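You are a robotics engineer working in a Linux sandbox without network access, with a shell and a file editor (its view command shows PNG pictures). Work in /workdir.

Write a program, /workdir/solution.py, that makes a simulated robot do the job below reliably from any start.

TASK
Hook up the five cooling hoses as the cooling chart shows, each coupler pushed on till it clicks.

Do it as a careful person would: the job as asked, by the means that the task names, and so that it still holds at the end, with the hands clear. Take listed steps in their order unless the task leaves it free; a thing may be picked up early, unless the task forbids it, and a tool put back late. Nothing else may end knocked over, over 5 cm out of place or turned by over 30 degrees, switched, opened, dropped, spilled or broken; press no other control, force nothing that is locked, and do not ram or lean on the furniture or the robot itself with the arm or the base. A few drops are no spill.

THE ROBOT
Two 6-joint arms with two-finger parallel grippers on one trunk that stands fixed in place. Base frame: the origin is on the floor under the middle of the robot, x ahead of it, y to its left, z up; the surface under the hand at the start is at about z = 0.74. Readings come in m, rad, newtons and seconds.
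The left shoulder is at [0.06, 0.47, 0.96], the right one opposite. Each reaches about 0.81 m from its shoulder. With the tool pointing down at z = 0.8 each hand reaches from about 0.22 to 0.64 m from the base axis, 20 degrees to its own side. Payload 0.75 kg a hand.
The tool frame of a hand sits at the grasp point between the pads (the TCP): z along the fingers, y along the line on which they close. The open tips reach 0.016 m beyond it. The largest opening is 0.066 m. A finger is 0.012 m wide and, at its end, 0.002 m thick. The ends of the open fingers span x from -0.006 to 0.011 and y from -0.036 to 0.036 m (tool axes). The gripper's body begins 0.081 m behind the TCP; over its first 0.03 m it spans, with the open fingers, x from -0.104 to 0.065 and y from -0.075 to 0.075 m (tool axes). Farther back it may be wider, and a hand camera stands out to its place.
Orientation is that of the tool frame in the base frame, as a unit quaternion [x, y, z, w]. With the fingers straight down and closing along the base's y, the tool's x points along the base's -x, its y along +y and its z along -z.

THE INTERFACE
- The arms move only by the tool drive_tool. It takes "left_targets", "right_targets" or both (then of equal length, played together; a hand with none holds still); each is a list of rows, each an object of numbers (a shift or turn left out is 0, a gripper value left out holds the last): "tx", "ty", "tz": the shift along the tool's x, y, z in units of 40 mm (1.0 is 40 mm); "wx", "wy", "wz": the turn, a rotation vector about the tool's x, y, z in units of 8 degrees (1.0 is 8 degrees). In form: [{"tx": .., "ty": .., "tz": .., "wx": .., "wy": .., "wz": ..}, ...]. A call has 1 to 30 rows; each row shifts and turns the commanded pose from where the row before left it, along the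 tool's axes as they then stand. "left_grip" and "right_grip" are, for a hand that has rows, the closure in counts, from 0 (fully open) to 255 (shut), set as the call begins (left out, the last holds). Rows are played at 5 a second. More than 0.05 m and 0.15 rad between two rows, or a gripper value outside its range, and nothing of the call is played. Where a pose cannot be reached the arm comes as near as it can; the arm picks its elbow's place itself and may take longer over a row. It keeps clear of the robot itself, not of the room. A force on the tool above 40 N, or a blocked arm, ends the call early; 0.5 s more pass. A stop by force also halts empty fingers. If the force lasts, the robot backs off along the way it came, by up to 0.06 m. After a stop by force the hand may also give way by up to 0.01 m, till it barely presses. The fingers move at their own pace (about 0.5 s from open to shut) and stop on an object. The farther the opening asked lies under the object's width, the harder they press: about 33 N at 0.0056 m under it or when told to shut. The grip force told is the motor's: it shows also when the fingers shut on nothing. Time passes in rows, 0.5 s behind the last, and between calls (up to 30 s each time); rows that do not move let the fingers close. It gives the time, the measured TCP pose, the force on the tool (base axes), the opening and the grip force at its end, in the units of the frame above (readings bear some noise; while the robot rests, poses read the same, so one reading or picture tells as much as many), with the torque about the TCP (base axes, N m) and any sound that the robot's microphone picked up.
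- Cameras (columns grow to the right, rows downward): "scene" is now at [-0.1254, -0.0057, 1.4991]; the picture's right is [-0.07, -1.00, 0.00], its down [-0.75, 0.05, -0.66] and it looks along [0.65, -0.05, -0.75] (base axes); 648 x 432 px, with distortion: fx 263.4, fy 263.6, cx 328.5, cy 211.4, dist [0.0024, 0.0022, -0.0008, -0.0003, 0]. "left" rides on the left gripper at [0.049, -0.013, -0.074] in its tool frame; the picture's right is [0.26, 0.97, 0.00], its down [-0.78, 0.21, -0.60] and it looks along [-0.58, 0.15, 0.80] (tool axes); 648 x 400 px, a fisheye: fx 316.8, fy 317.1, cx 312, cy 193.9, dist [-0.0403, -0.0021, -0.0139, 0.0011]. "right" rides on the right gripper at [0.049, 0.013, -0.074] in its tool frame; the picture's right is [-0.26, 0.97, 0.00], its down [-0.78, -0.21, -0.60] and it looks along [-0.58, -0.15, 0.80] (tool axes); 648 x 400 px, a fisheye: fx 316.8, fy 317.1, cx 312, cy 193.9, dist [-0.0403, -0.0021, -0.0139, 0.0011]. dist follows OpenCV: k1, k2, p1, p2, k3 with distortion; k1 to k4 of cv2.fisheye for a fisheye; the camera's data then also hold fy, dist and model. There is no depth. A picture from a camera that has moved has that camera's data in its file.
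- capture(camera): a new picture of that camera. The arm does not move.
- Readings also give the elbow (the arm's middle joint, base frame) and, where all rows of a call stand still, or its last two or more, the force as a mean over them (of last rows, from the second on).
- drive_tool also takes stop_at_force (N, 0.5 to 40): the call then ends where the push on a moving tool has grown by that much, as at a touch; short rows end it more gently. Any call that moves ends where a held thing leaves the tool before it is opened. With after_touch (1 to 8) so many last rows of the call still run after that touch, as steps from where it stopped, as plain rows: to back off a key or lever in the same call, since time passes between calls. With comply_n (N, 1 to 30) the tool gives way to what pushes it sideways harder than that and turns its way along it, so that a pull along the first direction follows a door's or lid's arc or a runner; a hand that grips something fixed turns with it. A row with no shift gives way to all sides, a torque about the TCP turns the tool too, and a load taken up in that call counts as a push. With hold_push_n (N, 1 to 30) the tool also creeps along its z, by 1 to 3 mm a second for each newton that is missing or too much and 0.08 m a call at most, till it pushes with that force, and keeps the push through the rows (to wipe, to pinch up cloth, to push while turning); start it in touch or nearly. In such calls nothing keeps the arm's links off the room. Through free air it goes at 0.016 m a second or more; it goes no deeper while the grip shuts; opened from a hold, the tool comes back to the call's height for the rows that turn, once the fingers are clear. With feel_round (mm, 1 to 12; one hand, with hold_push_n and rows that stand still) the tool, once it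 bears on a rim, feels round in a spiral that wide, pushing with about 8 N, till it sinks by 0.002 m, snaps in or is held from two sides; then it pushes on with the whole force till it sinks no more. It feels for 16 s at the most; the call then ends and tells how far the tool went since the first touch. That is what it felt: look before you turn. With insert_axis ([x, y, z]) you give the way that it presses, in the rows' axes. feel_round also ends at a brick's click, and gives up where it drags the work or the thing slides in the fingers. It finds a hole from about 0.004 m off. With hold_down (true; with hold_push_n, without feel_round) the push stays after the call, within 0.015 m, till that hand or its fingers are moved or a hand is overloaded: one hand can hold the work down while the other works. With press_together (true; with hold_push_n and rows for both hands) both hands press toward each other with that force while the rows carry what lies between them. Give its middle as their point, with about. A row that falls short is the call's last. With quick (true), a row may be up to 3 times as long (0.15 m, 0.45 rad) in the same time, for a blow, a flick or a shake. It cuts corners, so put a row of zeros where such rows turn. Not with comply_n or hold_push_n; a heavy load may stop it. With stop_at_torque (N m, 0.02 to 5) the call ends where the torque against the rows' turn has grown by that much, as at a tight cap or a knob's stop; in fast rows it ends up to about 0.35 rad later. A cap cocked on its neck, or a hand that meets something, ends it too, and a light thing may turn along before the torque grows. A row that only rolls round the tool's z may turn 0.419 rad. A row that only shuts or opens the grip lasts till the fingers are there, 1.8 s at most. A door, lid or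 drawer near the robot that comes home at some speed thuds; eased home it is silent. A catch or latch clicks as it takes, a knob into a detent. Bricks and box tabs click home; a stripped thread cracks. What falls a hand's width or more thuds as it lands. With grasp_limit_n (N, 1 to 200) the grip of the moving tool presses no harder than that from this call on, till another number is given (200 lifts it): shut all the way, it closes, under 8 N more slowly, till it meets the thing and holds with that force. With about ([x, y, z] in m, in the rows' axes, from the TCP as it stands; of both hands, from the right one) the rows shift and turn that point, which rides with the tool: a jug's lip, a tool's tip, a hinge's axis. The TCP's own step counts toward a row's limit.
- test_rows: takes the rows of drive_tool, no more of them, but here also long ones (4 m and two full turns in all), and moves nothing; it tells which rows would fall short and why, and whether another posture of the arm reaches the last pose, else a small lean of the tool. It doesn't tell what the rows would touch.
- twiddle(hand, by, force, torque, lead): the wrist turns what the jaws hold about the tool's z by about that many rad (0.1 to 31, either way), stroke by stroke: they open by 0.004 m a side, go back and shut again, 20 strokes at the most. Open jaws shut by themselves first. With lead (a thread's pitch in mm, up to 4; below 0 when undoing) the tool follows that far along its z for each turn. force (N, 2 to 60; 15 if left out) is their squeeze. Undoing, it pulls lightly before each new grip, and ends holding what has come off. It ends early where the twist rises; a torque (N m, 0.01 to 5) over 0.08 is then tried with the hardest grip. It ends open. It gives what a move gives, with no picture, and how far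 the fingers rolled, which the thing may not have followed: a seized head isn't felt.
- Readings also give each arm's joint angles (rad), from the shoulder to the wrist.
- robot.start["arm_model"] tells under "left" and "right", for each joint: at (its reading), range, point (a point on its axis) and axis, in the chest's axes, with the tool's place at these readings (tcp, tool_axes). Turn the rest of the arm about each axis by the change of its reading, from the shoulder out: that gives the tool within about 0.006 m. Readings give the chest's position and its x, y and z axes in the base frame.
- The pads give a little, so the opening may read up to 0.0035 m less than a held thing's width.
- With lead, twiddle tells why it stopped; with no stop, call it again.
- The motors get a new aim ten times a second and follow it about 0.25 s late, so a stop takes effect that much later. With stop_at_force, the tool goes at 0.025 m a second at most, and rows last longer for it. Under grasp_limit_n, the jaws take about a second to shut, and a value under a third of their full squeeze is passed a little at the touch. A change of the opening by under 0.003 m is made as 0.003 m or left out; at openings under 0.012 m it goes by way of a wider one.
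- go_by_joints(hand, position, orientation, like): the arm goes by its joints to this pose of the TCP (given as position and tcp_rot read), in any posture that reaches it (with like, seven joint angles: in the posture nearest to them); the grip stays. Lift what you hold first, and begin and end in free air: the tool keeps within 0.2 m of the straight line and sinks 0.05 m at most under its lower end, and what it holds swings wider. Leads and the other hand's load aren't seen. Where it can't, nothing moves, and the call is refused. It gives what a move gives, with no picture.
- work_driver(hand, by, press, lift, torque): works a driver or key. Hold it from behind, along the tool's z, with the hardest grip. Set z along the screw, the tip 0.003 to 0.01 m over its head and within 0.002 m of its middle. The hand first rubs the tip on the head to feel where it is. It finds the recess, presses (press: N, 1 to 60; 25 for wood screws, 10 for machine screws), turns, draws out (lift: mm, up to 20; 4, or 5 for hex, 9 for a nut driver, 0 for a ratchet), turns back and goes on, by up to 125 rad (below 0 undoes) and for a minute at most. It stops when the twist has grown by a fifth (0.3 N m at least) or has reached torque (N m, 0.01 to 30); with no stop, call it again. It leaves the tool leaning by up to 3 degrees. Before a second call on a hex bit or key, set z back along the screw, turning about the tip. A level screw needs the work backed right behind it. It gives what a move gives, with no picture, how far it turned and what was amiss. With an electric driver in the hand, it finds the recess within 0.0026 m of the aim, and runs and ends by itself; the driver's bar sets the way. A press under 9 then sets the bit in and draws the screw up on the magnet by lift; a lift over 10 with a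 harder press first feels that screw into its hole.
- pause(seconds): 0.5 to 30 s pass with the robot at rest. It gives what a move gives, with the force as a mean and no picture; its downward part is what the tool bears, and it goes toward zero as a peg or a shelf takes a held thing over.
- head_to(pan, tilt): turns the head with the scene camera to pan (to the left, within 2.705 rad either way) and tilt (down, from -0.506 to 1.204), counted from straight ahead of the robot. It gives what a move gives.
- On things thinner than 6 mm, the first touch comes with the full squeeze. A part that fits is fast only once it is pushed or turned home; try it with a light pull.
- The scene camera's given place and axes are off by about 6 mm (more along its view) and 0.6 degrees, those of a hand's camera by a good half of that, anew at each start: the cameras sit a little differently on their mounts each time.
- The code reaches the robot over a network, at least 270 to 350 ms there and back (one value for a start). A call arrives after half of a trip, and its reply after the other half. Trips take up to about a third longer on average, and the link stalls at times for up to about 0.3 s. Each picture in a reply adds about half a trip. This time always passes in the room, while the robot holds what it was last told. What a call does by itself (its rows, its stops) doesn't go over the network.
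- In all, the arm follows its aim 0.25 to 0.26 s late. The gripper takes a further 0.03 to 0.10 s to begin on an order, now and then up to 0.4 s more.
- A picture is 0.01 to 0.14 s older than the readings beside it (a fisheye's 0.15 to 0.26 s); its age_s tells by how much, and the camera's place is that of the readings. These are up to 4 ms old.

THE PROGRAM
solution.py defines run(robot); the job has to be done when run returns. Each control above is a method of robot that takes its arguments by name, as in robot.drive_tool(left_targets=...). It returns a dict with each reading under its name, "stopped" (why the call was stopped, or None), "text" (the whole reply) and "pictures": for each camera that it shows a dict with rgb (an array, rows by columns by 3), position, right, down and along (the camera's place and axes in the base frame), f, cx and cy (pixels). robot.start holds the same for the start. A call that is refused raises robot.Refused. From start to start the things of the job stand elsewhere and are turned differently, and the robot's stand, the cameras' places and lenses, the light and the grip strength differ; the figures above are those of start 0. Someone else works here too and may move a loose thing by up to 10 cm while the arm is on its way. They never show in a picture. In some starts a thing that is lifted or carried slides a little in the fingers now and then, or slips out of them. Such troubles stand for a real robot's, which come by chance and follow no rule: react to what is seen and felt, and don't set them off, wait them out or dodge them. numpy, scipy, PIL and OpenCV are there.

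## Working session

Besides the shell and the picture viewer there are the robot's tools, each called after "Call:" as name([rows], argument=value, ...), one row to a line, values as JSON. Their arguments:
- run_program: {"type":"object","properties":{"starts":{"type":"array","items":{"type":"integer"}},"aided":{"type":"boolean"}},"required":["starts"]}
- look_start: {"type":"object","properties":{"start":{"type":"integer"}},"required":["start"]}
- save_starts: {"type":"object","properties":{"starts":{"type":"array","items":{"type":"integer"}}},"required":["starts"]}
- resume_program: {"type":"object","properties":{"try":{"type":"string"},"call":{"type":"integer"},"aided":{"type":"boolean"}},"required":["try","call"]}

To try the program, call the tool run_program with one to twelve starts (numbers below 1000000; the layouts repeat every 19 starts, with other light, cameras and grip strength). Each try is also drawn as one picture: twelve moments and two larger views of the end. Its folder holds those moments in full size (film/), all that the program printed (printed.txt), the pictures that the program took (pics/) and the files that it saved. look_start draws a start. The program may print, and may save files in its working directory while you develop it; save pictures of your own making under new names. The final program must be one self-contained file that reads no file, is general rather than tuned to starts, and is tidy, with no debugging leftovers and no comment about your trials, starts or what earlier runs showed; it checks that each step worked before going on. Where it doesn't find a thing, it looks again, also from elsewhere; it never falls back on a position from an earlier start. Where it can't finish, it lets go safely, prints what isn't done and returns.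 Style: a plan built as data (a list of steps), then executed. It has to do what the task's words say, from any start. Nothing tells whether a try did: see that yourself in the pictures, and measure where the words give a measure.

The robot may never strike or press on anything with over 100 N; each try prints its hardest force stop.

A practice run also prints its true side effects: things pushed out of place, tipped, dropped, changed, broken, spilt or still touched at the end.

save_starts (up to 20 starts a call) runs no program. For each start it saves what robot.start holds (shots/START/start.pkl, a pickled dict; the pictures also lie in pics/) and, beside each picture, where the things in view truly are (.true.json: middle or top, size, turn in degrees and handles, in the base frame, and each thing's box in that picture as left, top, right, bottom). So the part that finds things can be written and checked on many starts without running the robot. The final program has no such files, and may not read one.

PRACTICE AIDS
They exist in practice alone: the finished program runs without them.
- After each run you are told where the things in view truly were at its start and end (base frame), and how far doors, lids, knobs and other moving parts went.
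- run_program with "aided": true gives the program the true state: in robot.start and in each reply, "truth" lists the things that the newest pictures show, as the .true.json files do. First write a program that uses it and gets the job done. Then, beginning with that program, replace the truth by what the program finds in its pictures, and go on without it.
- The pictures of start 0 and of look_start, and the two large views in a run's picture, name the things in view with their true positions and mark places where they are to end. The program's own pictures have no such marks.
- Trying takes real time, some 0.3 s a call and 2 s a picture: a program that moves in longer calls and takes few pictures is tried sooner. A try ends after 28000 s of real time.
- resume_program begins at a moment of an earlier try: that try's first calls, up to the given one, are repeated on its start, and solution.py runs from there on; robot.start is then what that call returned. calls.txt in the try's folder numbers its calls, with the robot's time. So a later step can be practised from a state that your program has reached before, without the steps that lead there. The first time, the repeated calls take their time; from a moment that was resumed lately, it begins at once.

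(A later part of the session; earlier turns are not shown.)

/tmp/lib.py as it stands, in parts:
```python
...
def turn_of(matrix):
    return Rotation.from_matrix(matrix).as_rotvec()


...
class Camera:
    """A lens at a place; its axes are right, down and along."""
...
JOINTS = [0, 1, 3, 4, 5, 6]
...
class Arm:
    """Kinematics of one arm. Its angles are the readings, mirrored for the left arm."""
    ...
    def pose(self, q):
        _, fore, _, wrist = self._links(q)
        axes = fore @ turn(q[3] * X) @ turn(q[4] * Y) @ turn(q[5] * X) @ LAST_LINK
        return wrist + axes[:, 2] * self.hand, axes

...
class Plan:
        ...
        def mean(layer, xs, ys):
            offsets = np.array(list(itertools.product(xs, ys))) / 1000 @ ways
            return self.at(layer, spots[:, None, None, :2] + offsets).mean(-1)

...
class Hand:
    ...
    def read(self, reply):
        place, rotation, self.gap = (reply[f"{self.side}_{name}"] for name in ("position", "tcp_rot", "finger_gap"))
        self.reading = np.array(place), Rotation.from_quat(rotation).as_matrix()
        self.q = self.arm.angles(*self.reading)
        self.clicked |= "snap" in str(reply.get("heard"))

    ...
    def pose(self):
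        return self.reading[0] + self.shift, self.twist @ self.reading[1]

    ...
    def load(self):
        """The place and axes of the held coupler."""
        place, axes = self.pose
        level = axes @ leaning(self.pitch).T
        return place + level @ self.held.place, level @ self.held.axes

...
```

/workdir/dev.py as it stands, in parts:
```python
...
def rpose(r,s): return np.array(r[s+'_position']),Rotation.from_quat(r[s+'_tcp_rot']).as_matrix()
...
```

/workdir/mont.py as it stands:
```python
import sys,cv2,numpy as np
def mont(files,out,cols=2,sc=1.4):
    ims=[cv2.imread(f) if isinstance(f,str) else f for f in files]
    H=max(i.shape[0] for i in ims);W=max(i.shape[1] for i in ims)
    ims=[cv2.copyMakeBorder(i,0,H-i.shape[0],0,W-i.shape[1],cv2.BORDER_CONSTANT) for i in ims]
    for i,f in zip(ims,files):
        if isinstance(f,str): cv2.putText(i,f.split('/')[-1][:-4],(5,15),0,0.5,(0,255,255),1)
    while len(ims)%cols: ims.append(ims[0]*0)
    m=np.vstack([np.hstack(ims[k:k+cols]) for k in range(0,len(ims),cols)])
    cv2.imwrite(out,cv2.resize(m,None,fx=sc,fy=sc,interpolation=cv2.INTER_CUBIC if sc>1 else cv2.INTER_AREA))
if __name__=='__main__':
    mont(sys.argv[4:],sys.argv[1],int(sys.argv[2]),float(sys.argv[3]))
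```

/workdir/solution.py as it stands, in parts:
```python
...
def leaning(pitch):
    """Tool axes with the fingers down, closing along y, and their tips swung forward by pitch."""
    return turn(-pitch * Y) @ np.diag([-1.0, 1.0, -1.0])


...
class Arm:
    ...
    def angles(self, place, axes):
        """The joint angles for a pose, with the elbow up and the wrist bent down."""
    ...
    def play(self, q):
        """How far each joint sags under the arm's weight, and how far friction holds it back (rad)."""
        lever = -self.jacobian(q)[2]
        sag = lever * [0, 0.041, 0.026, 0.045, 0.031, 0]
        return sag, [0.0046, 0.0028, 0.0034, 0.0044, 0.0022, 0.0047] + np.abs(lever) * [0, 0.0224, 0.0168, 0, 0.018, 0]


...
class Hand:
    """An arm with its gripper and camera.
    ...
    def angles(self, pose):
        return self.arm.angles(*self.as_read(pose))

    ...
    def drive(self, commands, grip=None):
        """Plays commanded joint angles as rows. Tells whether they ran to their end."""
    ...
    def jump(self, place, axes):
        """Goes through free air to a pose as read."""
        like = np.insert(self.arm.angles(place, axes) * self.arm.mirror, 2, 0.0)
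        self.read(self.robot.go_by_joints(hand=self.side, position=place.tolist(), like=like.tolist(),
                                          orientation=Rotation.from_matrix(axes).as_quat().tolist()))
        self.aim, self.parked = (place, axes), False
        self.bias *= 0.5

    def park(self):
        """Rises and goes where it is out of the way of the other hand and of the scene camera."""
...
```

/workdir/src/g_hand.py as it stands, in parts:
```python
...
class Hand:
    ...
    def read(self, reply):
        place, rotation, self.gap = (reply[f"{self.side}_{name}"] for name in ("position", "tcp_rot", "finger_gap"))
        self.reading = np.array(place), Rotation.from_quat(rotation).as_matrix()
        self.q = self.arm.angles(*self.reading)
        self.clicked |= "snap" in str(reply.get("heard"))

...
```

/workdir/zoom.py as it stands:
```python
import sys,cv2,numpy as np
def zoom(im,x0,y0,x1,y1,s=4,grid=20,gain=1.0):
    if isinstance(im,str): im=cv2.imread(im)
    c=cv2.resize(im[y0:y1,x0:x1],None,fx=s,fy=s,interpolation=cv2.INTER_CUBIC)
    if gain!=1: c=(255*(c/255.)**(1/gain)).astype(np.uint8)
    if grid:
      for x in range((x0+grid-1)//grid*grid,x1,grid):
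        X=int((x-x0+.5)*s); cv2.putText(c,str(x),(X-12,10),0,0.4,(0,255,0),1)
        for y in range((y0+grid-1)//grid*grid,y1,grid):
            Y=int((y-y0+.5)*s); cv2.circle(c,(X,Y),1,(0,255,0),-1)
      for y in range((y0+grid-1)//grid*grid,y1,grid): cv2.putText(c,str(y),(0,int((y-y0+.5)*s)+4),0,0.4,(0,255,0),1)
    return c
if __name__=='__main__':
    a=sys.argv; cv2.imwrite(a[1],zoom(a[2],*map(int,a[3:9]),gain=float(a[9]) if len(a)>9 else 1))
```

View /workdir/v/a.png

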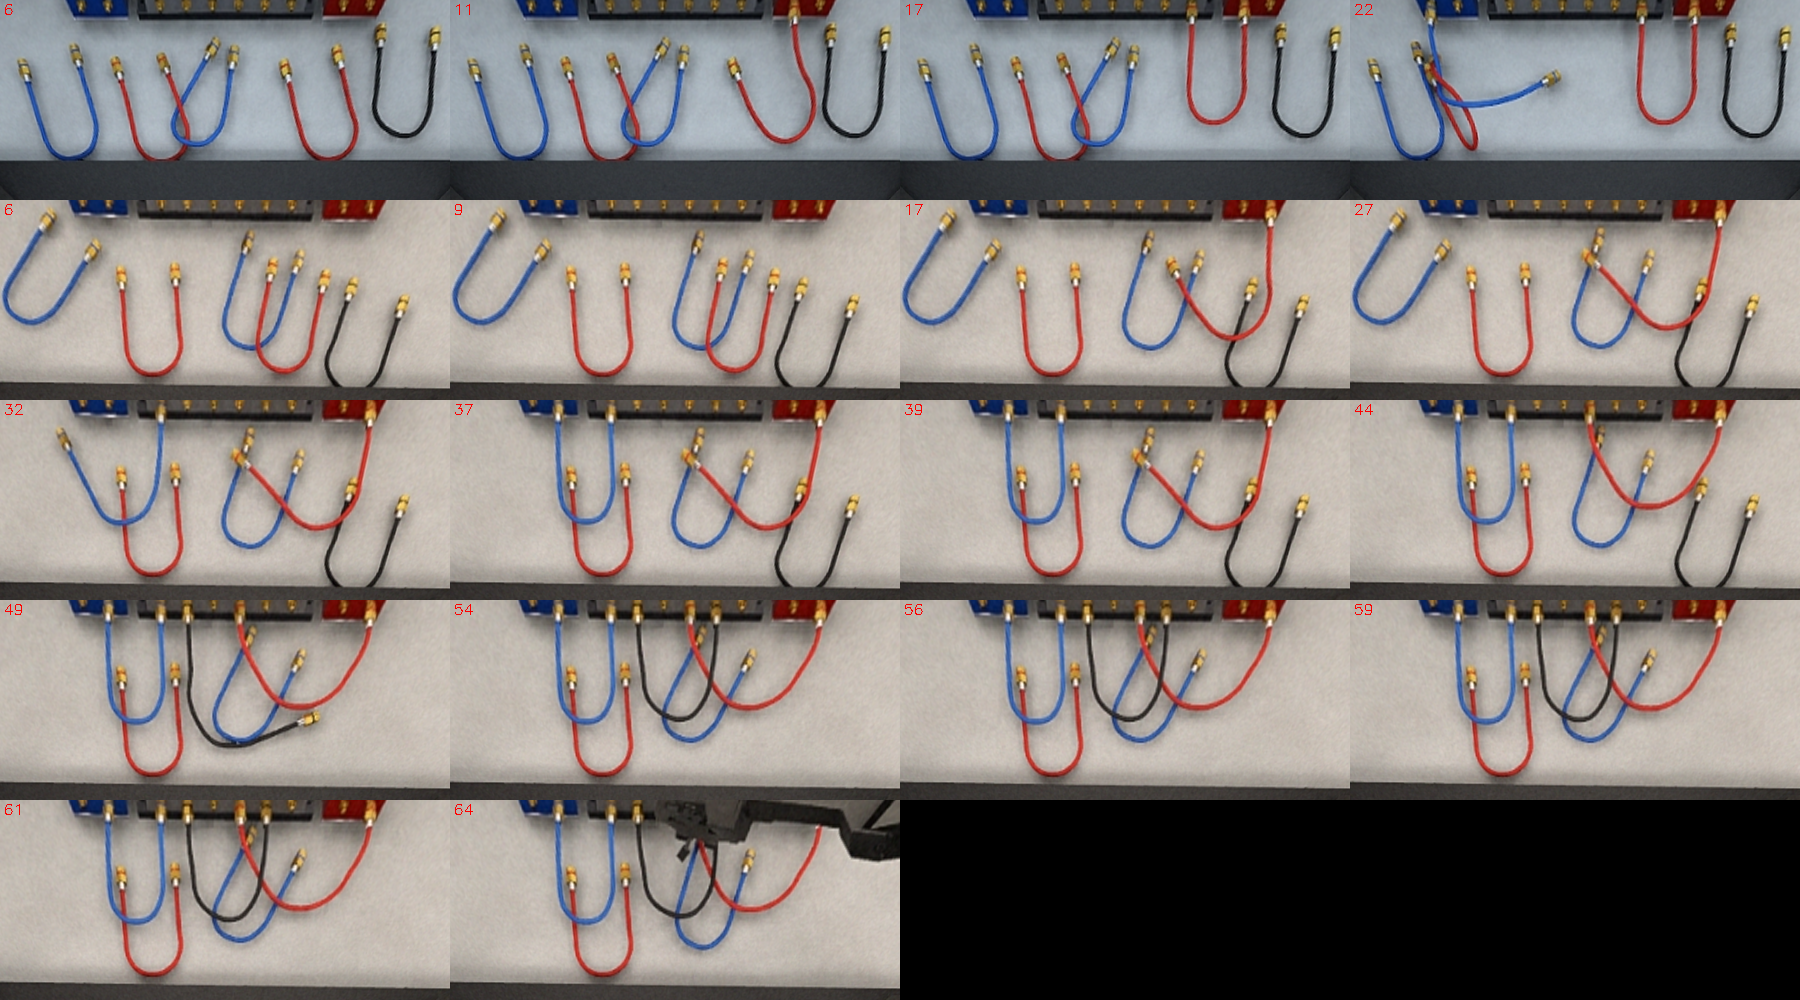

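```bash
cd /workdir; cat > x10.py <<'E'

import pickle
def run(robot):
    h=Hand(robot,'right');Hand(robot,'left').park();log=[]
    rng=np.random.default_rng(1)
    for place,R in (([.46,-.1,.87],leaning(.52)),([.45,-.3,.87],leaning(.2))):
        h.jump(np.array(place),R);q0=h.arm.angles(np.array(place),R)
        def go(c,n=1,tag=''):
            h.drive(np.linspace(h.arm.angles(*h.aim),c,n+1)[1:])
            log.append((tag,n,c,h.q,q0))
        go(q0+.04,3);go(q0-.04,3)
        c=q0-.04
        for d in [.003]*14+[-.003]*14+[.001]*5:
            c=c+d;go(c,1,'stair')
        for k in range(50):
            sag,f=h.arm.play(h.q);d=rng.choice([-1,1],6)*rng.uniform(0,.006,6)
            c=h.q+d-sag+np.sign(d)*f
            go(c,(1,3)[k%2],'rand')
            if k%5==4: go(c,3,'hold')
    pickle.dump(dict(log=log,start={k:v for k,v in robot.start.items() if k!='pictures'}),open('log.pkl','wb'))
E
cat src/[a-g]_*.py x10.py > solution.py
```

```text
(no output)
```

Call:
run_program(starts=[1,4], aided=true)

```text
start 1: the program ran to its end; ended at 241 s after 193 calls; force stops 0; side effects: none; picture: runs/016_start1/film.png
truly, at the start (base frame, m): blue hose middle [0.298, 0.319, 0.746]; blue hose coupler middle [0.393, 0.402, 0.75], turned -74.0 degrees; blue hose coupler middle [0.422, 0.298, 0.75], turned -74.0 degrees; blue hose middle [0.32, 0.047, 0.749]; blue hose coupler middle [0.435, 0.029, 0.75], turned -121.0 degrees; blue hose coupler middle [0.418, -0.015, 0.75], turned -99.0 degrees; black hose middle [0.343, -0.357, 0.746]; black hose coupler middle [0.461, -0.309, 0.75], turned -93.0 degrees; black hose coupler middle [0.454, -0.417, 0.75], turned -93.0 degrees; red hose middle [0.291, 0.137, 0.748]; red hose coupler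 middle [0.396, 0.215, 0.75], turned -73.0 degrees; red hose coupler middle [0.404, 0.121, 0.752], turned -68.0 degrees; red hose middle [0.295, -0.203, 0.746]; red hose coupler middle [0.392, -0.122, 0.75], turned -75.0 degrees; red hose coupler middle [0.419, -0.226, 0.75], turned -75.0 degrees
truly, at the end (base frame, m): blue hose middle [0.298, 0.319, 0.746]; blue hose coupler middle [0.393, 0.402, 0.75], turned -74.0 degrees; blue hose coupler middle [0.422, 0.298, 0.75], turned -74.0 degrees; blue hose middle [0.32, 0.047, 0.749]; blue hose coupler middle [0.435, 0.029, 0.75], turned -121.0 degrees; blue hose coupler middle [0.418, -0.015, 0.75], turned -99.0 degrees; black hose middle [0.343, -0.357, 0.746]; black hose coupler middle [0.461, -0.309, 0.75], turned -93.0 degrees; black hose coupler middle [0.454, -0.417, 0.75], turned -93.0 degrees; red hose middle [0.291, 0.137, 0.748]; red hose coupler middle [0.396, 0.215, 0.75], turned -73.0 degrees; red hose coupler middle [0.404, 0.121, 0.752], turned -68.0 degrees; red hose middle [0.295, -0.203, 0.746]; red hose coupler middle [0.392, -0.122, 0.75], turned -75.0 degrees; red hose coupler middle [0.419, -0.226, 0.75], turned -75.0 degrees; cooling chart middle [0.783, -0.047, 0.873], turned -86.0 degrees

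start 4: the program ran to its end; ended at 238 s after 193 calls; force stops 0; side effects: none; picture: runs/016_start4/film.png
truly, at the start (base frame, m): blue hose middle [0.307, 0.284, 0.746]; blue hose coupler middle [0.385, 0.384, 0.75], turned -63.0 degrees; blue hose coupler middle [0.434, 0.287, 0.75], turned -63.0 degrees; blue hose middle [0.293, -0.093, 0.749]; blue hose coupler middle [0.403, -0.033, 0.75], turned -86.0 degrees; blue hose coupler middle [0.411, -0.14, 0.75], turned -87.0 degrees; black hose middle [0.333, -0.358, 0.746]; black hose coupler middle [0.437, -0.287, 0.75], turned -81.0 degrees; black hose coupler middle [0.454, -0.393, 0.75], turned -81.0 degrees; red hose middle [0.304, 0.089, 0.746]; red hose coupler middle [0.389, 0.183, 0.75], turned -67.0 degrees; red hose coupler middle [0.431, 0.083, 0.75], turned -67.0 degrees; red hose middle [0.307, -0.165, 0.746]; red hose coupler middle [0.409, -0.09, 0.75], turned -79.0 degrees; red hose coupler middle [0.429, -0.196, 0.75], turned -79.0 degrees
truly, at the end (base frame, m): blue hose middle [0.307, 0.284, 0.746]; blue hose coupler middle [0.385, 0.384, 0.75], turned -63.0 degrees; blue hose coupler middle [0.434, 0.287, 0.75], turned -63.0 degrees; blue hose middle [0.293, -0.093, 0.749]; blue hose coupler middle [0.403, -0.033, 0.75], turned -86.0 degrees; blue hose coupler middle [0.411, -0.14, 0.75], turned -87.0 degrees; black hose middle [0.333, -0.358, 0.746]; black hose coupler middle [0.437, -0.287, 0.75], turned -81.0 degrees; black hose coupler middle [0.454, -0.393, 0.75], turned -81.0 degrees; red hose middle [0.304, 0.089, 0.746]; red hose coupler middle [0.389, 0.183, 0.75], turned -67.0 degrees; red hose coupler middle [0.431, 0.083, 0.75], turned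 -67.0 degrees; red hose middle [0.307, -0.165, 0.746]; red hose coupler middle [0.409, -0.09, 0.75], turned -79.0 degrees; red hose coupler middle [0.429, -0.196, 0.75], turned -79.0 degrees; cooling chart middle [0.772, -0.073, 0.873], turned -91.0 degrees
```

```bash
cd /workdir; cat > t.py <<'E'
exec(open('dev.py').read())
ims=[]
for s in (1,4):
    D=pickle.load(open(f'runs/016_start{s}/log.pkl','rb'));A=Arm(D['start'],'right');L=D['log'][:95]
    for j in range(6):
        im=np.full((330,300,3),255,np.uint8)
        f=lambda c,q:(int(150+c*3000),int(165-q*3000))
        sag,fr=A.play(L[0][4])
        for d in (-1,1): cv2.line(im,f(-.05,-.05+sag[j]-d*fr[j]),f(.05,.05+sag[j]-d*fr[j]),(200,200,200))
        prev=None
        for tag,n,c,q,q0 in L:
            p=f((c-q0)[j],(q-q0)[j])
            if tag=='stair':
                cv2.line(im,prev,p,(0,0,0));cv2.circle(im,p,2,(0,0,0),-1)
            else: cv2.circle(im,p,2,(0,160,0) if tag=='hold' else (0,0,255) if n==1 else (255,0,0),-1)
            prev=p
        ims.append(im)
    if s==1:
        for i,(tag,n,c,q,q0) in enumerate(L[2:35]): print(((c-q0)*1000).round(0)[:1],((q-q0)*1000).round(1))
mont(ims,'v/a.png',6,1)
E
python3 t.py
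```

```text
[-37.] [-37.1  -8.5 -21.3 -40.2 -36.8 -34.1]
[-34.] [-37.2  -9.1 -21.6 -33.6 -35.2 -34.7]
[-31.] [-35.   -8.5 -23.5 -32.7 -29.6 -30.7]
[-28.] [-34.4  -8.7 -20.8 -29.2 -28.6 -27.8]
[-25.] [-29.8  -9.3 -18.8 -27.3 -24.4 -25.2]
[-22.] [-26.7  -8.9 -20.  -24.8 -20.7 -22.7]
[-19.] [-23.9  -7.2 -18.9 -19.  -14.1 -20.4]
[-16.] [-20.   -6.6 -16.3 -15.9 -10.  -14.6]
[-13.] [-19.3  -7.5  -7.  -11.3 -16.2 -13.4]
[-10.] [-13.7  -2.8  -4.   -5.9  -5.3 -14.3]
[-7.] [-13.3  -1.6   2.6  -8.2  -9.5  -3.6]
[-4.] [-11.8   0.5   5.1  -5.2 -11.2  -2.6]
[-1.] [-6.4  5.9  4.  -1.1  2.1 -2.1]
[2.] [-3.9 11.5  3.1  4.3  6.7  1. ]
[-1.] [-3.8 11.4  7.1  2.9  2.6 -0.3]
[-4.] [-3.6 12.1  5.   3.5 -1.9 -5.9]
[-7.] [ -3.8  12.2   4.5  -0.9  -5.1 -11. ]
[-10.] [ -3.4  12.1   0.4  -4.6  -1.4 -12.1]
[-13.] [ -6.   12.4  -1.5  -6.9  -6.4 -12.4]
[-16.] [-11.5  11.6  -6.  -12.1 -10.2 -18.9]
[-19.] [-14.   11.5  -7.1 -14.3 -20.1 -19.9]
[-22.] [-16.2  11.3  -5.7 -27.2 -22.8 -17.4]
[-25.] [-18.    9.5  -8.4 -23.4 -21.7 -22.8]
[-28.] [-22.4   8.3 -10.7 -24.4 -24.  -26.7]
[-31.] [-25.7   3.5 -14.2 -23.7 -27.6 -29.1]
[-34.] [-28.4   2.  -22.5 -26.2 -27.9 -34.4]
[-37.] [-31.7  -5.  -24.2 -29.5 -35.1 -35.6]
[-40.] [-32.5  -4.5 -26.5 -34.2 -33.7 -34.3]
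[-39.] [-33.   -5.6 -25.4 -37.  -35.4 -34.7]
[-38.] [-33.5  -6.7 -24.9 -38.  -37.6 -34.1]
[-37.] [-33.7  -6.8 -25.5 -37.6 -37.2 -34.8]
[-36.] [-33.3  -7.4 -24.3 -34.2 -39.2 -31.6]
[-35.] [-34.4  -7.9 -23.4 -32.7 -42.5 -34.9]
```

View /workdir/v/a.png

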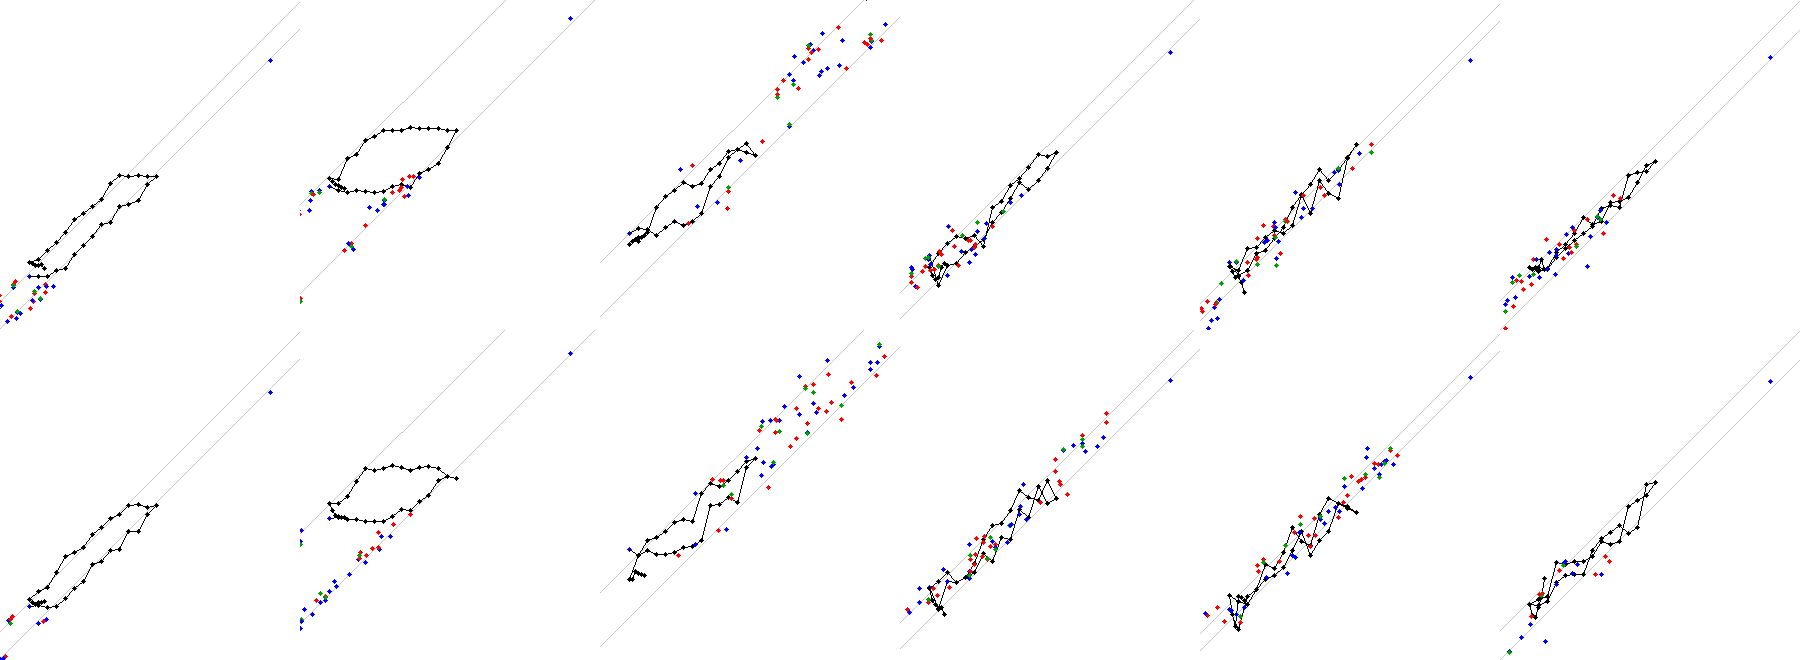

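```bash
cd /workdir; cat > t.py <<'E'
exec(open('dev.py').read())
D=pickle.load(open(f'runs/013_start1/log.pkl','rb'))
o=[]
for l in [l for l in D['log'] if l['side']=='right']:
    c=Camera(l['reply']['pictures']['right']);p,R=l['pose'];o.append(np.r_[R.T@(c.place-p)*1000,turn_of(R.T@c.axes)*1000])
o=np.array(o);print(o.mean(0),o.std(0))
print({k:v for k,v in l['reply'].items() if k!='pictures'})
L=pickle.load(open('runs/012_start14/log.pkl','rb'));A=Arm(D['start'],'right')
for r in L:
    if 'right_position' in r:
        q=np.array(r['right_joint angles'])[JOINTS];qi=A.angles(*rpose(r,'right'));p,R=A.pose(q);pp,RR=rpose(r,'right')
        print(q,((qi-q)*1000).round(1),((pp-p)*1000).round(1),(turn_of(RR@R.T)*1000).round(1),r['right_tcp_rot'])
E
python3 t.py
```

```text
[  48.5143   13.5159  -73.6926 -449.2644 -581.8151 1758.8106] [0.3639 0.2031 0.4522 1.2407 1.1599 1.4986]
{'stopped': None, 'text': 'taken', 'taken': '', 'truth': [{'name': 'blue hose', 'centre': [0.298, 0.319, 0.746], 'corners': [[0.227, 0.336, 0.744], [0.246, 0.268, 0.744], [0.403, 0.292, 0.75], [0.374, 0.396, 0.75]], 'top_z': 0.75}, {'name': 'blue hose coupler', 'centre': [0.393, 0.402, 0.75], 'size': [0.022, 0.019, 0.044], 'yaw': -74.0, 'tilt': 90, 'foot_top_z': [0.74, 0.759]}, {'name': 'blue hose coupler', 'centre': [0.422, 0.298, 0.75], 'size': [0.022, 0.019, 0.044], 'yaw': -74.0, 'tilt': 90, 'foot_top_z': [0.74, 0.759]}, {'name': 'blue hose', 'centre': [0.32, 0.048, 0.749], 'corners': [[0.249, 0.038, 0.755], [0.398, -0.012, 0.749], [0.416, 0.041, 0.75], [0.272, 0.104, 0.751]], 'top_z': 0.756}, {'name': 'blue hose coupler', 'centre': [0.433, 0.031, 0.75], 'size': [0.022, 0.019, 0.044], 'yaw': -122.0, 'tilt': 90, 'foot_top_z': [0.74, 0.759]}, {'name': 'blue hose coupler', 'centre': [0.418, -0.015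, 0.75], 'size': [0.022, 0.019, 0.044], 'yaw': -99.0, 'tilt': 90, 'foot_top_z': [0.74, 0.759]}, {'name': 'black hose', 'centre': [0.343, -0.357, 0.746], 'corners': [[0.278, -0.388, 0.744], [0.434, -0.416, 0.75], [0.441, -0.308, 0.75], [0.291, -0.312, 0.744]], 'top_z': 0.75}, {'name': 'black hose coupler', 'centre': [0.461, -0.309, 0.75], 'size': [0.022, 0.019, 0.044], 'yaw': -93.0, 'tilt': 90, 'foot_top_z': [0.74, 0.759]}, {'name': 'black hose coupler', 'centre': [0.454, -0.417, 0.75], 'size': [0.022, 0.019, 0.044], 'yaw': -93.0, 'tilt': 90, 'foot_top_z': [0.74, 0.759]}, {'name': 'red hose', 'centre': [0.29, 0.138, 0.748], 'corners': [[0.219, 0.15, 0.744], [0.241, 0.084, 0.745], [0.385, 0.115, 0.753], [0.377, 0.209, 0.75]], 'top_z': 0.755}, {'name': 'red hose coupler', 'centre': [0.396, 0.215, 0.75], 'size': [0.022, 0.019, 0.044], 'yaw': -73.0, 'tilt': 90, 'foot_top_z': [0.74, 0.759]}, {'name': 'red hose coupler', 'centre': [0.404, 0.122, 0.751], 'size': [0.022, 0.019, 0.044], 'yaw': -70.0, 'tilt': 85, 'foot_top_z': [0.74, 0.763]}, {'name': 'red hose', 'centre': [0.295, -0.203, 0.746], 'corners': [[0.224, -0.184, 0.744], [0.252, -0.257, 0.744], [0.399, -0.231, 0.75], [0.372, -0.127, 0.75]], 'top_z': 0.75}, {'name': 'red hose coupler', 'centre': [0.392, -0.122, 0.75], 'size': [0.022, 0.019, 0.044], 'yaw': -75.0, 'tilt': 90, 'foot_top_z': [0.74, 0.759]}, {'name': 'red hose coupler', 'centre': [0.419, -0.226, 0.75], 'size': [0.022, 0.019, 0.044], 'yaw': -75.0, 'tilt': 90, 'foot_top_z': [0.74, 0.759]}, {'name': 'cooling chart', 'centre': [0.783, -0.047, 0.873], 'size': [0.42, 0.193, 0.265], 'yaw': -86.0, 'tilt': 0, 'foot_top_z': [0.74, 1.005]}]}Traceback (most recent call last):
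  File "/workdir/t.py", line 8, in <module>
    L=pickle.load(open('runs/012_start14/log.pkl','rb'));A=Arm(D['start'],'right')
                  ~~~~^^^^^^^^^^^^^^^^^^^^^^^^^^^^^^^^^
FileNotFoundError: [Errno 2] No such file or directory: 'runs/012_start14/log.pkl'
```

```bash
cd /workdir; ls runs/01[012]_start14 runs/009_start14 runs/008_start14| tr '\n' ' '; cat > t.py <<'E'
exec(open('dev.py').read())
D=pickle.load(open(f'runs/013_start1/log.pkl','rb'))
L=pickle.load(open('runs/011_start14/log.pkl','rb'));A=Arm(D['start'],'right')
for r in L:
    if 'right_position' in r:
        q=np.array(r['right_joint angles'])[JOINTS];qi=A.angles(*rpose(r,'right'));p,R=A.pose(q);pp,RR=rpose(r,'right')
        print(q,((qi-q)*1000).round(1),((pp-p)*1000).round(1),(turn_of(RR@R.T)*1000).round(1),r['right_tcp_rot'])
E
python3 t.py | head -24
```

```text
runs/008_start14: calls.txt film film.png log.pkl pics printed.txt solution.py  runs/009_start14: calls.txt film film.png log.pkl pics printed.txt solution.py  runs/010_start14: calls.txt film film.png log.pkl pics printed.txt solution.py  runs/011_start14: calls.txt film film.png log.pkl pics printed.txt solution.py  runs/012_start14: calls.txt film film.png printed.txt solution.py [ 0.696  0.665  1.616 -0.689  0.572  1.295] [ 0.3 -0.4 -0.2 -1.8  2.4  2.1] [ 0.  -0.3  0.3] [-1.5 -0.6 -1.6] [0.032, 0.965, -0.008, 0.26]
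[ 0.691  0.667  1.609 -0.681  0.578  1.283] [ 1.2 -1.8  2.6 -1.8 -2.2  2.6] [-0.5  0.5  0.4] [ 1.6 -1.1  1.1] [0.032, 0.965, -0.008, 0.259]
[ 0.689  0.672  1.599 -0.667  0.585  1.264] [ 1.5 -0.4 -0.6 -3.6  0.2  6.6] [0.1 0.7 0.5] [ 1.5 -2.6 -2. ] [0.032, 0.966, -0.01, 0.257]
[ 0.686  0.674  1.595 -0.674  0.579  1.267] [ 1.9  0.1  2.  -5.3 -2.   8.2] [-0.6  0.6 -0.3] [ 1.2 -1.9 -0.8] [0.031, 0.965, -0.008, 0.26]
[ 0.684  0.675  1.592 -0.665  0.579  1.258] [ 1.1 -0.8  1.7 -1.6 -1.2  3.4] [-0.5  0.4  0.1] [ 1.2 -0.7 -0.3] [0.031, 0.966, -0.007, 0.258]
[ 0.684  0.677  1.588 -0.661  0.581  1.253] [-0.2 -0.7  0.6 -0.1  0.5 -0.8] [-0.  -0.2  0.2] [-0.8  0.1  0.3] [0.03, 0.966, -0.008, 0.257]
[ 0.682  0.679  1.587 -0.661  0.581  1.253] [ 1.7 -0.8 -0.6 -3.4  0.5  3.7] [0.1 0.8 0.8] [ 0.3 -2.6  0.4] [0.031, 0.966, -0.008, 0.258]
[ 0.682  0.679  1.583 -0.66   0.583  1.246] [ 1.   0.   2.2 -3.3 -2.5  5.2] [-0.5  0.3 -0.4] [ 1.2 -0.9 -0.2] [0.029, 0.966, -0.008, 0.258]
[ 0.682  0.681  1.581 -0.661  0.585  1.253] [ 0.9 -1.   2.2 -2.1 -2.3  3.4] [-0.4  0.3  0. ] [ 1.5 -1.   0.3] [0.032, 0.966, -0.008, 0.258]
[ 0.682  0.682  1.578 -0.665  0.586  1.251] [ 1.8  1.   0.8 -3.3  0.7  7.2] [-0.6  0.3 -0.6] [-0.  -0.3 -2.6] [0.031, 0.965, -0.01, 0.259]
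[ 0.675  0.686  1.569 -0.661  0.581  1.234] [ 1.2 -0.9  1.6 -2.  -1.1  0.6] [-0.4  0.4  0.2] [-0.4 -0.9  2.5] [0.025, 0.965, -0.008, 0.261]
[ 0.675  0.693  1.557 -0.653  0.592  1.22 ] [ 0.5 -1.2  1.1 -4.9 -1.8  6.2] [0.3 0.3 0.7] [ 1.6 -3.4 -0.9] [0.025, 0.965, -0.011, 0.26]
[ 0.674  0.693  1.555 -0.654  0.59   1.223] [-0.7 -0.2  0.2 -0.5 -0.6  0.2] [ 0.3 -0.3  0.1] [ 0.4 -0.5 -0.3] [0.026, 0.965, -0.01, 0.26]
[ 0.675  0.695  1.553 -0.658  0.593  1.218] [-0.3 -0.7 -0.5 -1.8  0.6  1.3] [ 0.4 -0.1  0.6] [-0.2 -1.6 -0.5] [0.022, 0.965, -0.013, 0.261]
[ 0.675  0.695  1.553 -0.66   0.588  1.222] [ 0.6 -0.5 -0.5 -0.9  1.6  0.1] [0.  0.1 0.4] [-1.2 -0.6  0.4] [0.022, 0.965, -0.011, 0.262]
[ 0.733  0.52   1.686 -0.745  0.644  1.395] [ 0.2  0.5  0.8 -1.9 -1.4  2. ] [-0.1  0.1 -0.4] [ 0.1 -0.5  0.5] [0.057, 0.955, -0.007, 0.292]
```

```bash
cd /workdir; python3 - <<'E'
s=open('src/g_hand.py').read()
i=s.index("        place, rotation, self.gap");j=s.index("        self.clicked |=")
s=s[:i]+'''        self.q = np.array(reply[self.side + "_joint angles"])[JOINTS] * self.arm.mirror
        self.reading, self.gap = self.arm.pose(self.q), reply[self.side + "_finger_gap"]
'''+s[j:]
open('src/g_hand.py','w').write(s)
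s=open('x10.py').read()
s=s.replace("for place,R in (([.46,-.1,.87],leaning(.52)),([.45,-.3,.87],leaning(.2))):","for place,R in (([.46,-.1,.87],leaning(.52)),):")
open('x10.py','w').write(s)
E
cat src/[a-g]_*.py x10.py > solution.py
```

```text
(no output)
```

Call:
run_program(starts=[4], aided=true)

```text
start 4: the program ran to its end; ended at 121 s after 97 calls; force stops 0; side effects: none; picture: runs/017_start4/film.png
truly, at the start (base frame, m): blue hose middle [0.307, 0.284, 0.746]; blue hose coupler middle [0.385, 0.384, 0.75], turned -63.0 degrees; blue hose coupler middle [0.434, 0.287, 0.75], turned -63.0 degrees; blue hose middle [0.293, -0.093, 0.749]; blue hose coupler middle [0.403, -0.033, 0.75], turned -86.0 degrees; blue hose coupler middle [0.411, -0.14, 0.75], turned -87.0 degrees; black hose middle [0.333, -0.358, 0.746]; black hose coupler middle [0.437, -0.287, 0.75], turned -81.0 degrees; black hose coupler middle [0.454, -0.393, 0.75], turned -81.0 degrees; red hose middle [0.304, 0.089, 0.746]; red hose coupler middle [0.389, 0.183, 0.75], turned -67.0 degrees; red hose coupler middle [0.431, 0.083, 0.75], turned -67.0 degrees; red hose middle [0.307, -0.165, 0.746]; red hose coupler middle [0.409, -0.09, 0.75], turned -79.0 degrees; red hose coupler middle [0.429, -0.196, 0.75], turned -79.0 degrees
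truly, at the end (base frame, m): blue hose middle [0.307, 0.284, 0.746]; blue hose coupler middle [0.385, 0.384, 0.75], turned -63.0 degrees; blue hose coupler middle [0.434, 0.287, 0.75], turned -63.0 degrees; blue hose middle [0.293, -0.093, 0.749]; blue hose coupler middle [0.403, -0.033, 0.75], turned -86.0 degrees; blue hose coupler middle [0.411, -0.14, 0.75], turned -87.0 degrees; black hose middle [0.333, -0.358, 0.746]; black hose coupler middle [0.437, -0.287, 0.75], turned -81.0 degrees; black hose coupler middle [0.454, -0.393, 0.75], turned -81.0 degrees; red hose middle [0.304, 0.089, 0.746]; red hose coupler middle [0.389, 0.183, 0.75], turned -67.0 degrees; red hose coupler middle [0.431, 0.083, 0.75], turned -67.0 degrees; red hose middle [0.307, -0.165, 0.746]; red hose coupler middle [0.409, -0.09, 0.75], turned -79.0 degrees; red hose coupler middle [0.429, -0.196, 0.75], turned -79.0 degrees; cooling chart middle [0.772, -0.073, 0.873], turned -91.0 degrees
```

```bash
cd /workdir; cat > t.py <<'E'
exec(open('dev.py').read())
ims=[]
for s in (4,):
    D=pickle.load(open(f'runs/017_start{s}/log.pkl','rb'));A=Arm(D['start'],'right');L=D['log'][:95]
    for j in range(6):
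        im=np.full((330,300,3),255,np.uint8)
        f=lambda c,q:(int(200+c*3000),int(125-q*3000))
        sag,fr=A.play(L[0][4])
        for d in (-1,1): cv2.line(im,f(-.08,-.08+sag[j]-d*fr[j]),f(.05,.05+sag[j]-d*fr[j]),(200,200,200))
        prev=None
        for tag,n,c,q,q0 in L:
            p=f((c-q0)[j],(q-q0)[j])
            if tag=='stair':
                cv2.line(im,prev,p,(0,0,0));cv2.circle(im,p,2,(0,0,0),-1)
            else: cv2.circle(im,p,2,(0,160,0) if tag=='hold' else (0,0,255) if n==1 else (255,0,0),-1)
            prev=p
        ims.append(im)
    for i,(tag,n,c,q,q0) in enumerate(L[2:30]): print(((c-q0)*1000).round(0)[:1],((q-q0)*1000).round(0))
    print('hold',[((b[3]-a[3])*1000).round().astype(int).tolist() for a,b in zip(L,L[1:]) if b[0]=='hold'])
mont(ims,'v/a.png',6,1)
E
python3 t.py
```

```text
[-37.] [-36.  -7. -20. -37. -45. -38.]
[-34.] [-36.  -7. -20. -26. -33. -38.]
[-31.] [-36.  -9. -20. -26. -31. -32.]
[-28.] [-35.  -9. -20. -25. -27. -31.]
[-25.] [-31.  -9. -20. -23. -26. -31.]
[-22.] [-28.  -9. -18. -19. -24. -25.]
[-19.] [-22.  -7. -16. -19. -17. -20.]
[-16.] [-22.  -5. -15. -11. -13. -17.]
[-13.] [-19.  -5.  -4. -14. -17. -13.]
[-10.] [-17.  -2.  -4.  -4. -12. -13.]
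[-7.] [-12.  -0.  -1.  -7. -10. -11.]
[-4.] [-12.   5.  -1.   1.  -3. -10.]
[-1.] [-7.  7. 10. -0. -3.  1.]
[2.] [-3.  7. 10.  1. -3.  1.]
[-1.] [-3.  7. 10.  5. -3.  1.]
[-4.] [-3.  8.  8.  1. -1. -6.]
[-7.] [-3.  8.  6. -0. -1. -6.]
[-10.] [ -7.   8.   3.   3.  -6. -18.]
[-13.] [ -7.   8.   3.  -4. -13. -18.]
[-16.] [-12.   8.   1.  -9. -15. -18.]
[-19.] [-14.   8.  -8.  -9. -13. -22.]
[-22.] [-17.   8.  -8. -12. -19. -22.]
[-25.] [-19.   8.  -9. -21. -24. -25.]
[-28.] [-21.   7.  -9. -26. -24. -25.]
[-31.] [-26.   5. -15. -26. -31. -25.]
[-34.] [-29.  -0. -16. -26. -34. -34.]
[-37.] [-33.  -2. -20. -28. -34. -36.]
[-40.] [-35.  -4. -25. -30. -36. -38.]
hold [[0, 0, 2, -2, 3, 0], [0, 0, 2, 0, 0, 0], [0, 0, 0, 0, 0, 0], [0, -1, 2, 0, 0, 0], [0, 0, 2, 0, 0, 0], [0, 0, -2, 0, 0, 0], [0, 0, 0, 0, 0, 0], [0, 0, 0, 0, 0, -2], [0, 1, -2, -4, 0, 0], [1, 1, 2, 0, -2, 0]]
```

View /workdir/v/a.png

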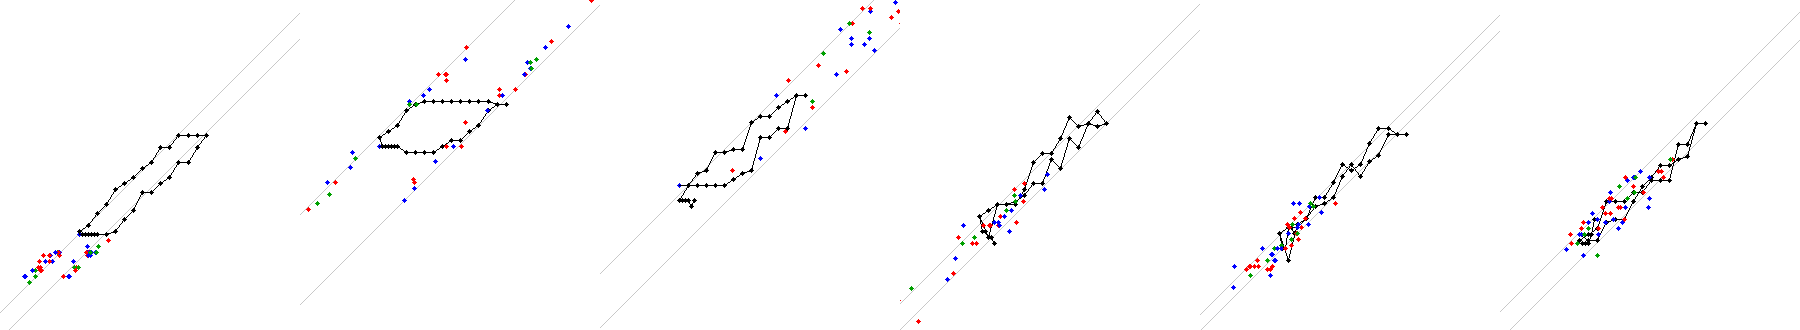

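```bash
cd /workdir; f(){ awk -v a=$2 -v b=$3 '{n=substr($1,2)+0} n>=a&&n<=b' runs/$1/dbg.txt | grep -v "settle\|survey" | cut -c1-150; }; f 015_start4 136 170; echo; f 015_start4 408 438; grep -v "move\|settle\|press\|grip\|fit\| rig \|survey\|picked\|HEARD" runs/015_start5/dbg.txt | cut -c1-130 | head -24
```

```text
[136 206s p26]     move [0.2, 1.1, 1.6] [0.3, -0.4, 0.1] 0.0204
[136 206s p26] picked gap 0.0204
[136 206s p26] PLUG 6 [0. 0.]
[137 208s p26]     move [0.5, -1.7, -5.2] [-0.3, 0.5, -0.2] 0.0204
[138 208s p27]   fit r[0.3, -0.3, -11.1] yaw-0.2 rise0.5 roll-5.0 s0.55
[138 208s p27]   rig [-3.1, 1.8, 0.7] [0.1, 0.9, 0.1] 0.8
[139 210s p27]     move [0.4, -2.8, -4.4] [-0.1, 0.7, -0.2] 0.0204
[140 210s p28]   fit r[0.6, -0.4, -11.5] yaw-0.2 rise-0.1 roll-7.5 s0.72
[140 210s p28]   rig [-0.3, 0.4, -0.4] [0.2, -0.2, 0.2] 0.79
[141 213s p28]     move [2.1, -1.7, 1.2] [0.2, 0.0, -0.3] 0.0204
[144 217s p28]     move [-1.3, -0.8, -1.9] [0.1, 0.0, 0.1] 0.0204
[145 218s p28]     move [0.3, 1.4, 0.0] [-0.3, 0.0, -0.1] 0.0204
[149 222s p28]     move [0.2, 1.3, 2.0] [-0.1, -0.2, 0.3] 0.0204
[150 224s p28]     press 0 [-40.8, 2.1, 2.3] [0.4, -0.6, 0.4] [-6.1, -5.0, 2.6] 0.0204
[151 225s p28]     press 0 [-40.8, 2.0, 0.8] [0.3, -0.3, 0.3] [-9.1, -6.9, 3.8] 0.0204
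[152 227s p28]     press 2 [-40.8, 2.0, 0.5] [0.2, -0.2, 0.6] [-10.2, -6.1, 3.4] 0.0204
[153 228s p28]     press 4 [-40.8, 2.1, 0.5] [0.1, -0.1, 0.9] [-13.2, -7.7, 3.1] 0.0204
[154 230s p28]     press 6 [-40.8, 2.2, 0.5] [0.2, 0.0, 0.6] [-14.7, -5.8, 1.5] 0.0204
[155 231s p28]     press 9 [-40.4, 2.6, 0.3] [0.2, -0.2, 0.3] [-17.1, -5.1, 4.4] 0.0204
[156 233s p28]     press 12 [-40.4, 2.8, 0.3] [-0.1, -0.1, 0.8] [-23.2, -8.4, 2.0] 0.0204
[157 234s p28]     press 14 [-40.1, 3.0, 0.4] [-0.1, -0.2, 0.9] [-24.1, -6.7, 3.4] 0.0204
[158 236s p28]     press 16 [-39.6, 3.1, 1.0] [-0.3, -0.2, 1.1] [-29.3, -10.1, 2.3] 0.0204
[159 237s p28]     press 18 [-38.8, 3.5, 1.4] [-0.2, -0.4, 0.8] [-26.0, -4.9, 4.3] 0.0206
[160 238s p28]     press 20 [-25.6, 0.2, 7.4] [0.5, -1.5, 0.7] [-18.6, -2.4, 0.1] 0.0182
[161 240s p28]     press 22 [-21.7, 0.4, 7.6] [-0.2, -1.9, 1.1] [-27.7, -8.2, 1.7] 0.0175
[162 241s p28]     press 11 [-20.9, 0.6, 6.9] [-0.5, -0.7, 0.6] [-26.8, -13.8, 10.0] 0.0175
[163 243s p28]     press 0 [-20.9, 0.2, 7.0] [-0.4, -0.7, 0.3] [-13.5, -9.6, 13.2] 0.0175
[164 245s p28]     move [0.9, 0.8, 0.2] [0.2, 0.2, 0.3] 0.0175
[164 245s p28] pushed False
[165 247s p28]     move [1.2, 2.1, 2.8] [0.4, 0.1, 0.2] 0.0175
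[166 247s p29]   fit r[1.7, -0.3, -11.5] yaw-0.3 rise-2.8 roll41.5 s0.08
[167 248s p29]     move [0.8, 1.8, 2.3] [0.5, 0.1, 0.1] 0.0175
[168 248s p30]   fit r[1.5, -0.2, -10.3] yaw-0.3 rise5.1 roll42.3 s0.07
[169 250s p30]     move [0.3, 1.1, 1.6] [0.2, 0.2, 0.0] 0.0175
[170 250s p31]   fit r[1.9, -0.2, -11.5] yaw-0.3 rise-3.1 roll41.5 s0.07

[408 623s p65]     move [1.1, -1.7, 1.2] [0.1, -0.2, -0.5] 0.0204
[408 623s p65] picked gap 0.0204
[408 623s p65] PLUG 2 [1.05 0.35]
[409 629s p65]     move [1.4, -0.7, -8.6] [-0.3, 0.3, -0.4] 0.0204
[410 629s p66]   fit k[1.1, -0.2, -10.1] yaw0.8 rise2.8 roll41.0 s0.67
[410 629s p66]   rig [-3.7, -0.1, 1.1] [0.0, 0.7, 0.3] 0.67
[411 632s p66]     move [8.2, -14.0, -15.1] [-1.5, 1.0, -1.5] 0.0204
[412 632s p67]   fit k[1.5, -0.2, -10.3] yaw0.5 rise2.5 roll59.2 s0.80
[412 632s p67]   rig [-0.7, 1.5, -0.6] [-0.2, -0.3, -0.5] 0.68
[413 635s p67]     move [4.2, 2.9, 5.6] [0.6, -0.3, -0.1] 0.0204
[416 639s p67]     move [8.8, -6.1, -0.3] [-0.0, 0.2, -1.1] 0.0204
[417 640s p67]     move [-1.8, -3.3, -14.0] [-1.0, 0.4, -0.3] 0.0204
[421 646s p67]     move [1.5, -0.8, 0.0] [0.0, -0.2, -0.1] 0.0204
[422 647s p67]     press 0 [-41.1, 0.0, 1.0] [0.3, -0.1, 0.1] [-3.7, -3.8, -5.0] 0.0204
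[423 648s p67]     press 0 [-41.2, 0.3, 1.3] [0.4, 0.1, -0.1] [-3.8, -2.9, -5.6] 0.0204
[424 650s p67]     press 2 [-41.0, 0.2, 2.0] [-0.0, 0.1, 0.0] [-6.0, -4.7, -3.0] 0.0204
[425 651s p67]     press 4 [-40.7, 0.7, 2.4] [0.1, 0.1, -0.0] [-4.0, 4.5, -5.9] 0.0204
[426 653s p67]     press 6 [-40.3, 0.5, 3.1] [-0.1, 0.1, 0.1] [-10.0, -2.9, -2.9] 0.0204
[427 654s p67]     press 9 [-36.0, -1.1, 4.4] [0.2, -0.2, -0.4] [-12.1, -3.1, -4.5] 0.0204
[428 656s p67]     press 12 [-35.5, -1.1, 5.1] [-0.0, -0.1, -0.0] [-21.4, -13.4, 1.0] 0.0204
[429 657s p67]     press 14 [-34.7, -1.3, 5.7] [-0.2, -0.2, -0.1] [-25.2, -15.1, 0.0] 0.0204
[430 659s p67]     press 16 [-33.9, -1.3, 6.0] [-0.1, -0.3, -0.1] [-20.8, -3.0, 0.3] 0.0204
[431 660s p67] STOPPED stopped in row 3 (right hand): the arm was blocked; the commanded pose is now the measured one
[431 660s p67]     press 18 [-34.2, -2.1, 6.3] [-0.4, -0.5, -0.0] [-3.7, -4.7, 2.1] 0.0204
[432 662s p67]     press 0 [-34.5, -1.6, 6.3] [0.4, 0.2, -0.9] [-2.7, 1.4, -7.3] 0.0204
[433 663s p67]     press 0 [-34.5, -1.6, 6.3] [0.4, 0.1, -1.0] [-2.0, -1.3, -6.3] 0.0204
[434 665s p67]     move [3.5, 6.1, 18.5] [1.4, -0.8, 0.1] 0.0204
[434 665s p67] pushed False
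[435 667s p67]     move [2.4, 4.3, 8.6] [1.5, -0.4, 0.1] 0.0204
[436 667s p68]   fit k[1.2, -0.8, -8.2] yaw0.1 rise0.6 roll57.3 s0.29
[437 668s p68]     move [2.3, 3.1, 6.8] [1.0, -0.4, -0.1] 0.0204
[438 668s p69]   fit k[-1.0, -0.4, -8.4] yaw0.4 rise-12.1 roll57.3 s0.41
[7 11s p2] mount [-0.2, -0.7, -2.9] 0.84
[15 26s p4] mount [1.0, -2.1, -2.0] 0.85
[21 37s p6] PICK right r[424.0, -244.0, 749.5] yaw-15.0 rise0.0 roll0.0 s0.82 pitch 20.0
[31 53s p8] STOPPED stopped in row 1 (right hand): the force on the tool passed its limit at 40 N (the readings are from after the
[31 53s p8] TROUBLE in pick the fingers didn't close on the coupler
[36 60s p9] PICK right r[426.0, -244.0, 749.5] yaw-15.0 rise0.0 roll0.0 s0.82 pitch 20.0
[48 80s p11] PLUG D [0. 0.]
[69 110s p13] pushed False
[95 146s p14] pushed False
[112 169s p15] pushed False
[134 199s p16] pushed True
[138 205s p17] PICK right r[450.0, -144.0, 749.5] yaw22.5 rise0.0 roll0.0 s0.82 pitch 20.0
[148 223s p19] PLUG 4 [0.13 0.17]
[174 261s p21] pushed False
[197 295s p22] pushed False
[223 331s p23] pushed False
[241 356s p24] pushed False
[265 390s p25] pushed False
[282 414s p26] pushed False
[282 414s p26] TROUBLE in plug the coupler doesn't go onto port 4
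[282 414s p26] LAY r[458.4, -72.4, 749.5] yaw0.0 rise0.0 roll0.0 s1.00
[289 426s p27] PICK left b[482.0, 218.0, 749.5] yaw-37.5 rise0.0 roll0.0 s0.77 pitch 20.0
[300 445s p29] PLUG 1 [ 0.12 -0.17]
[325 482s p31] pushed True
```

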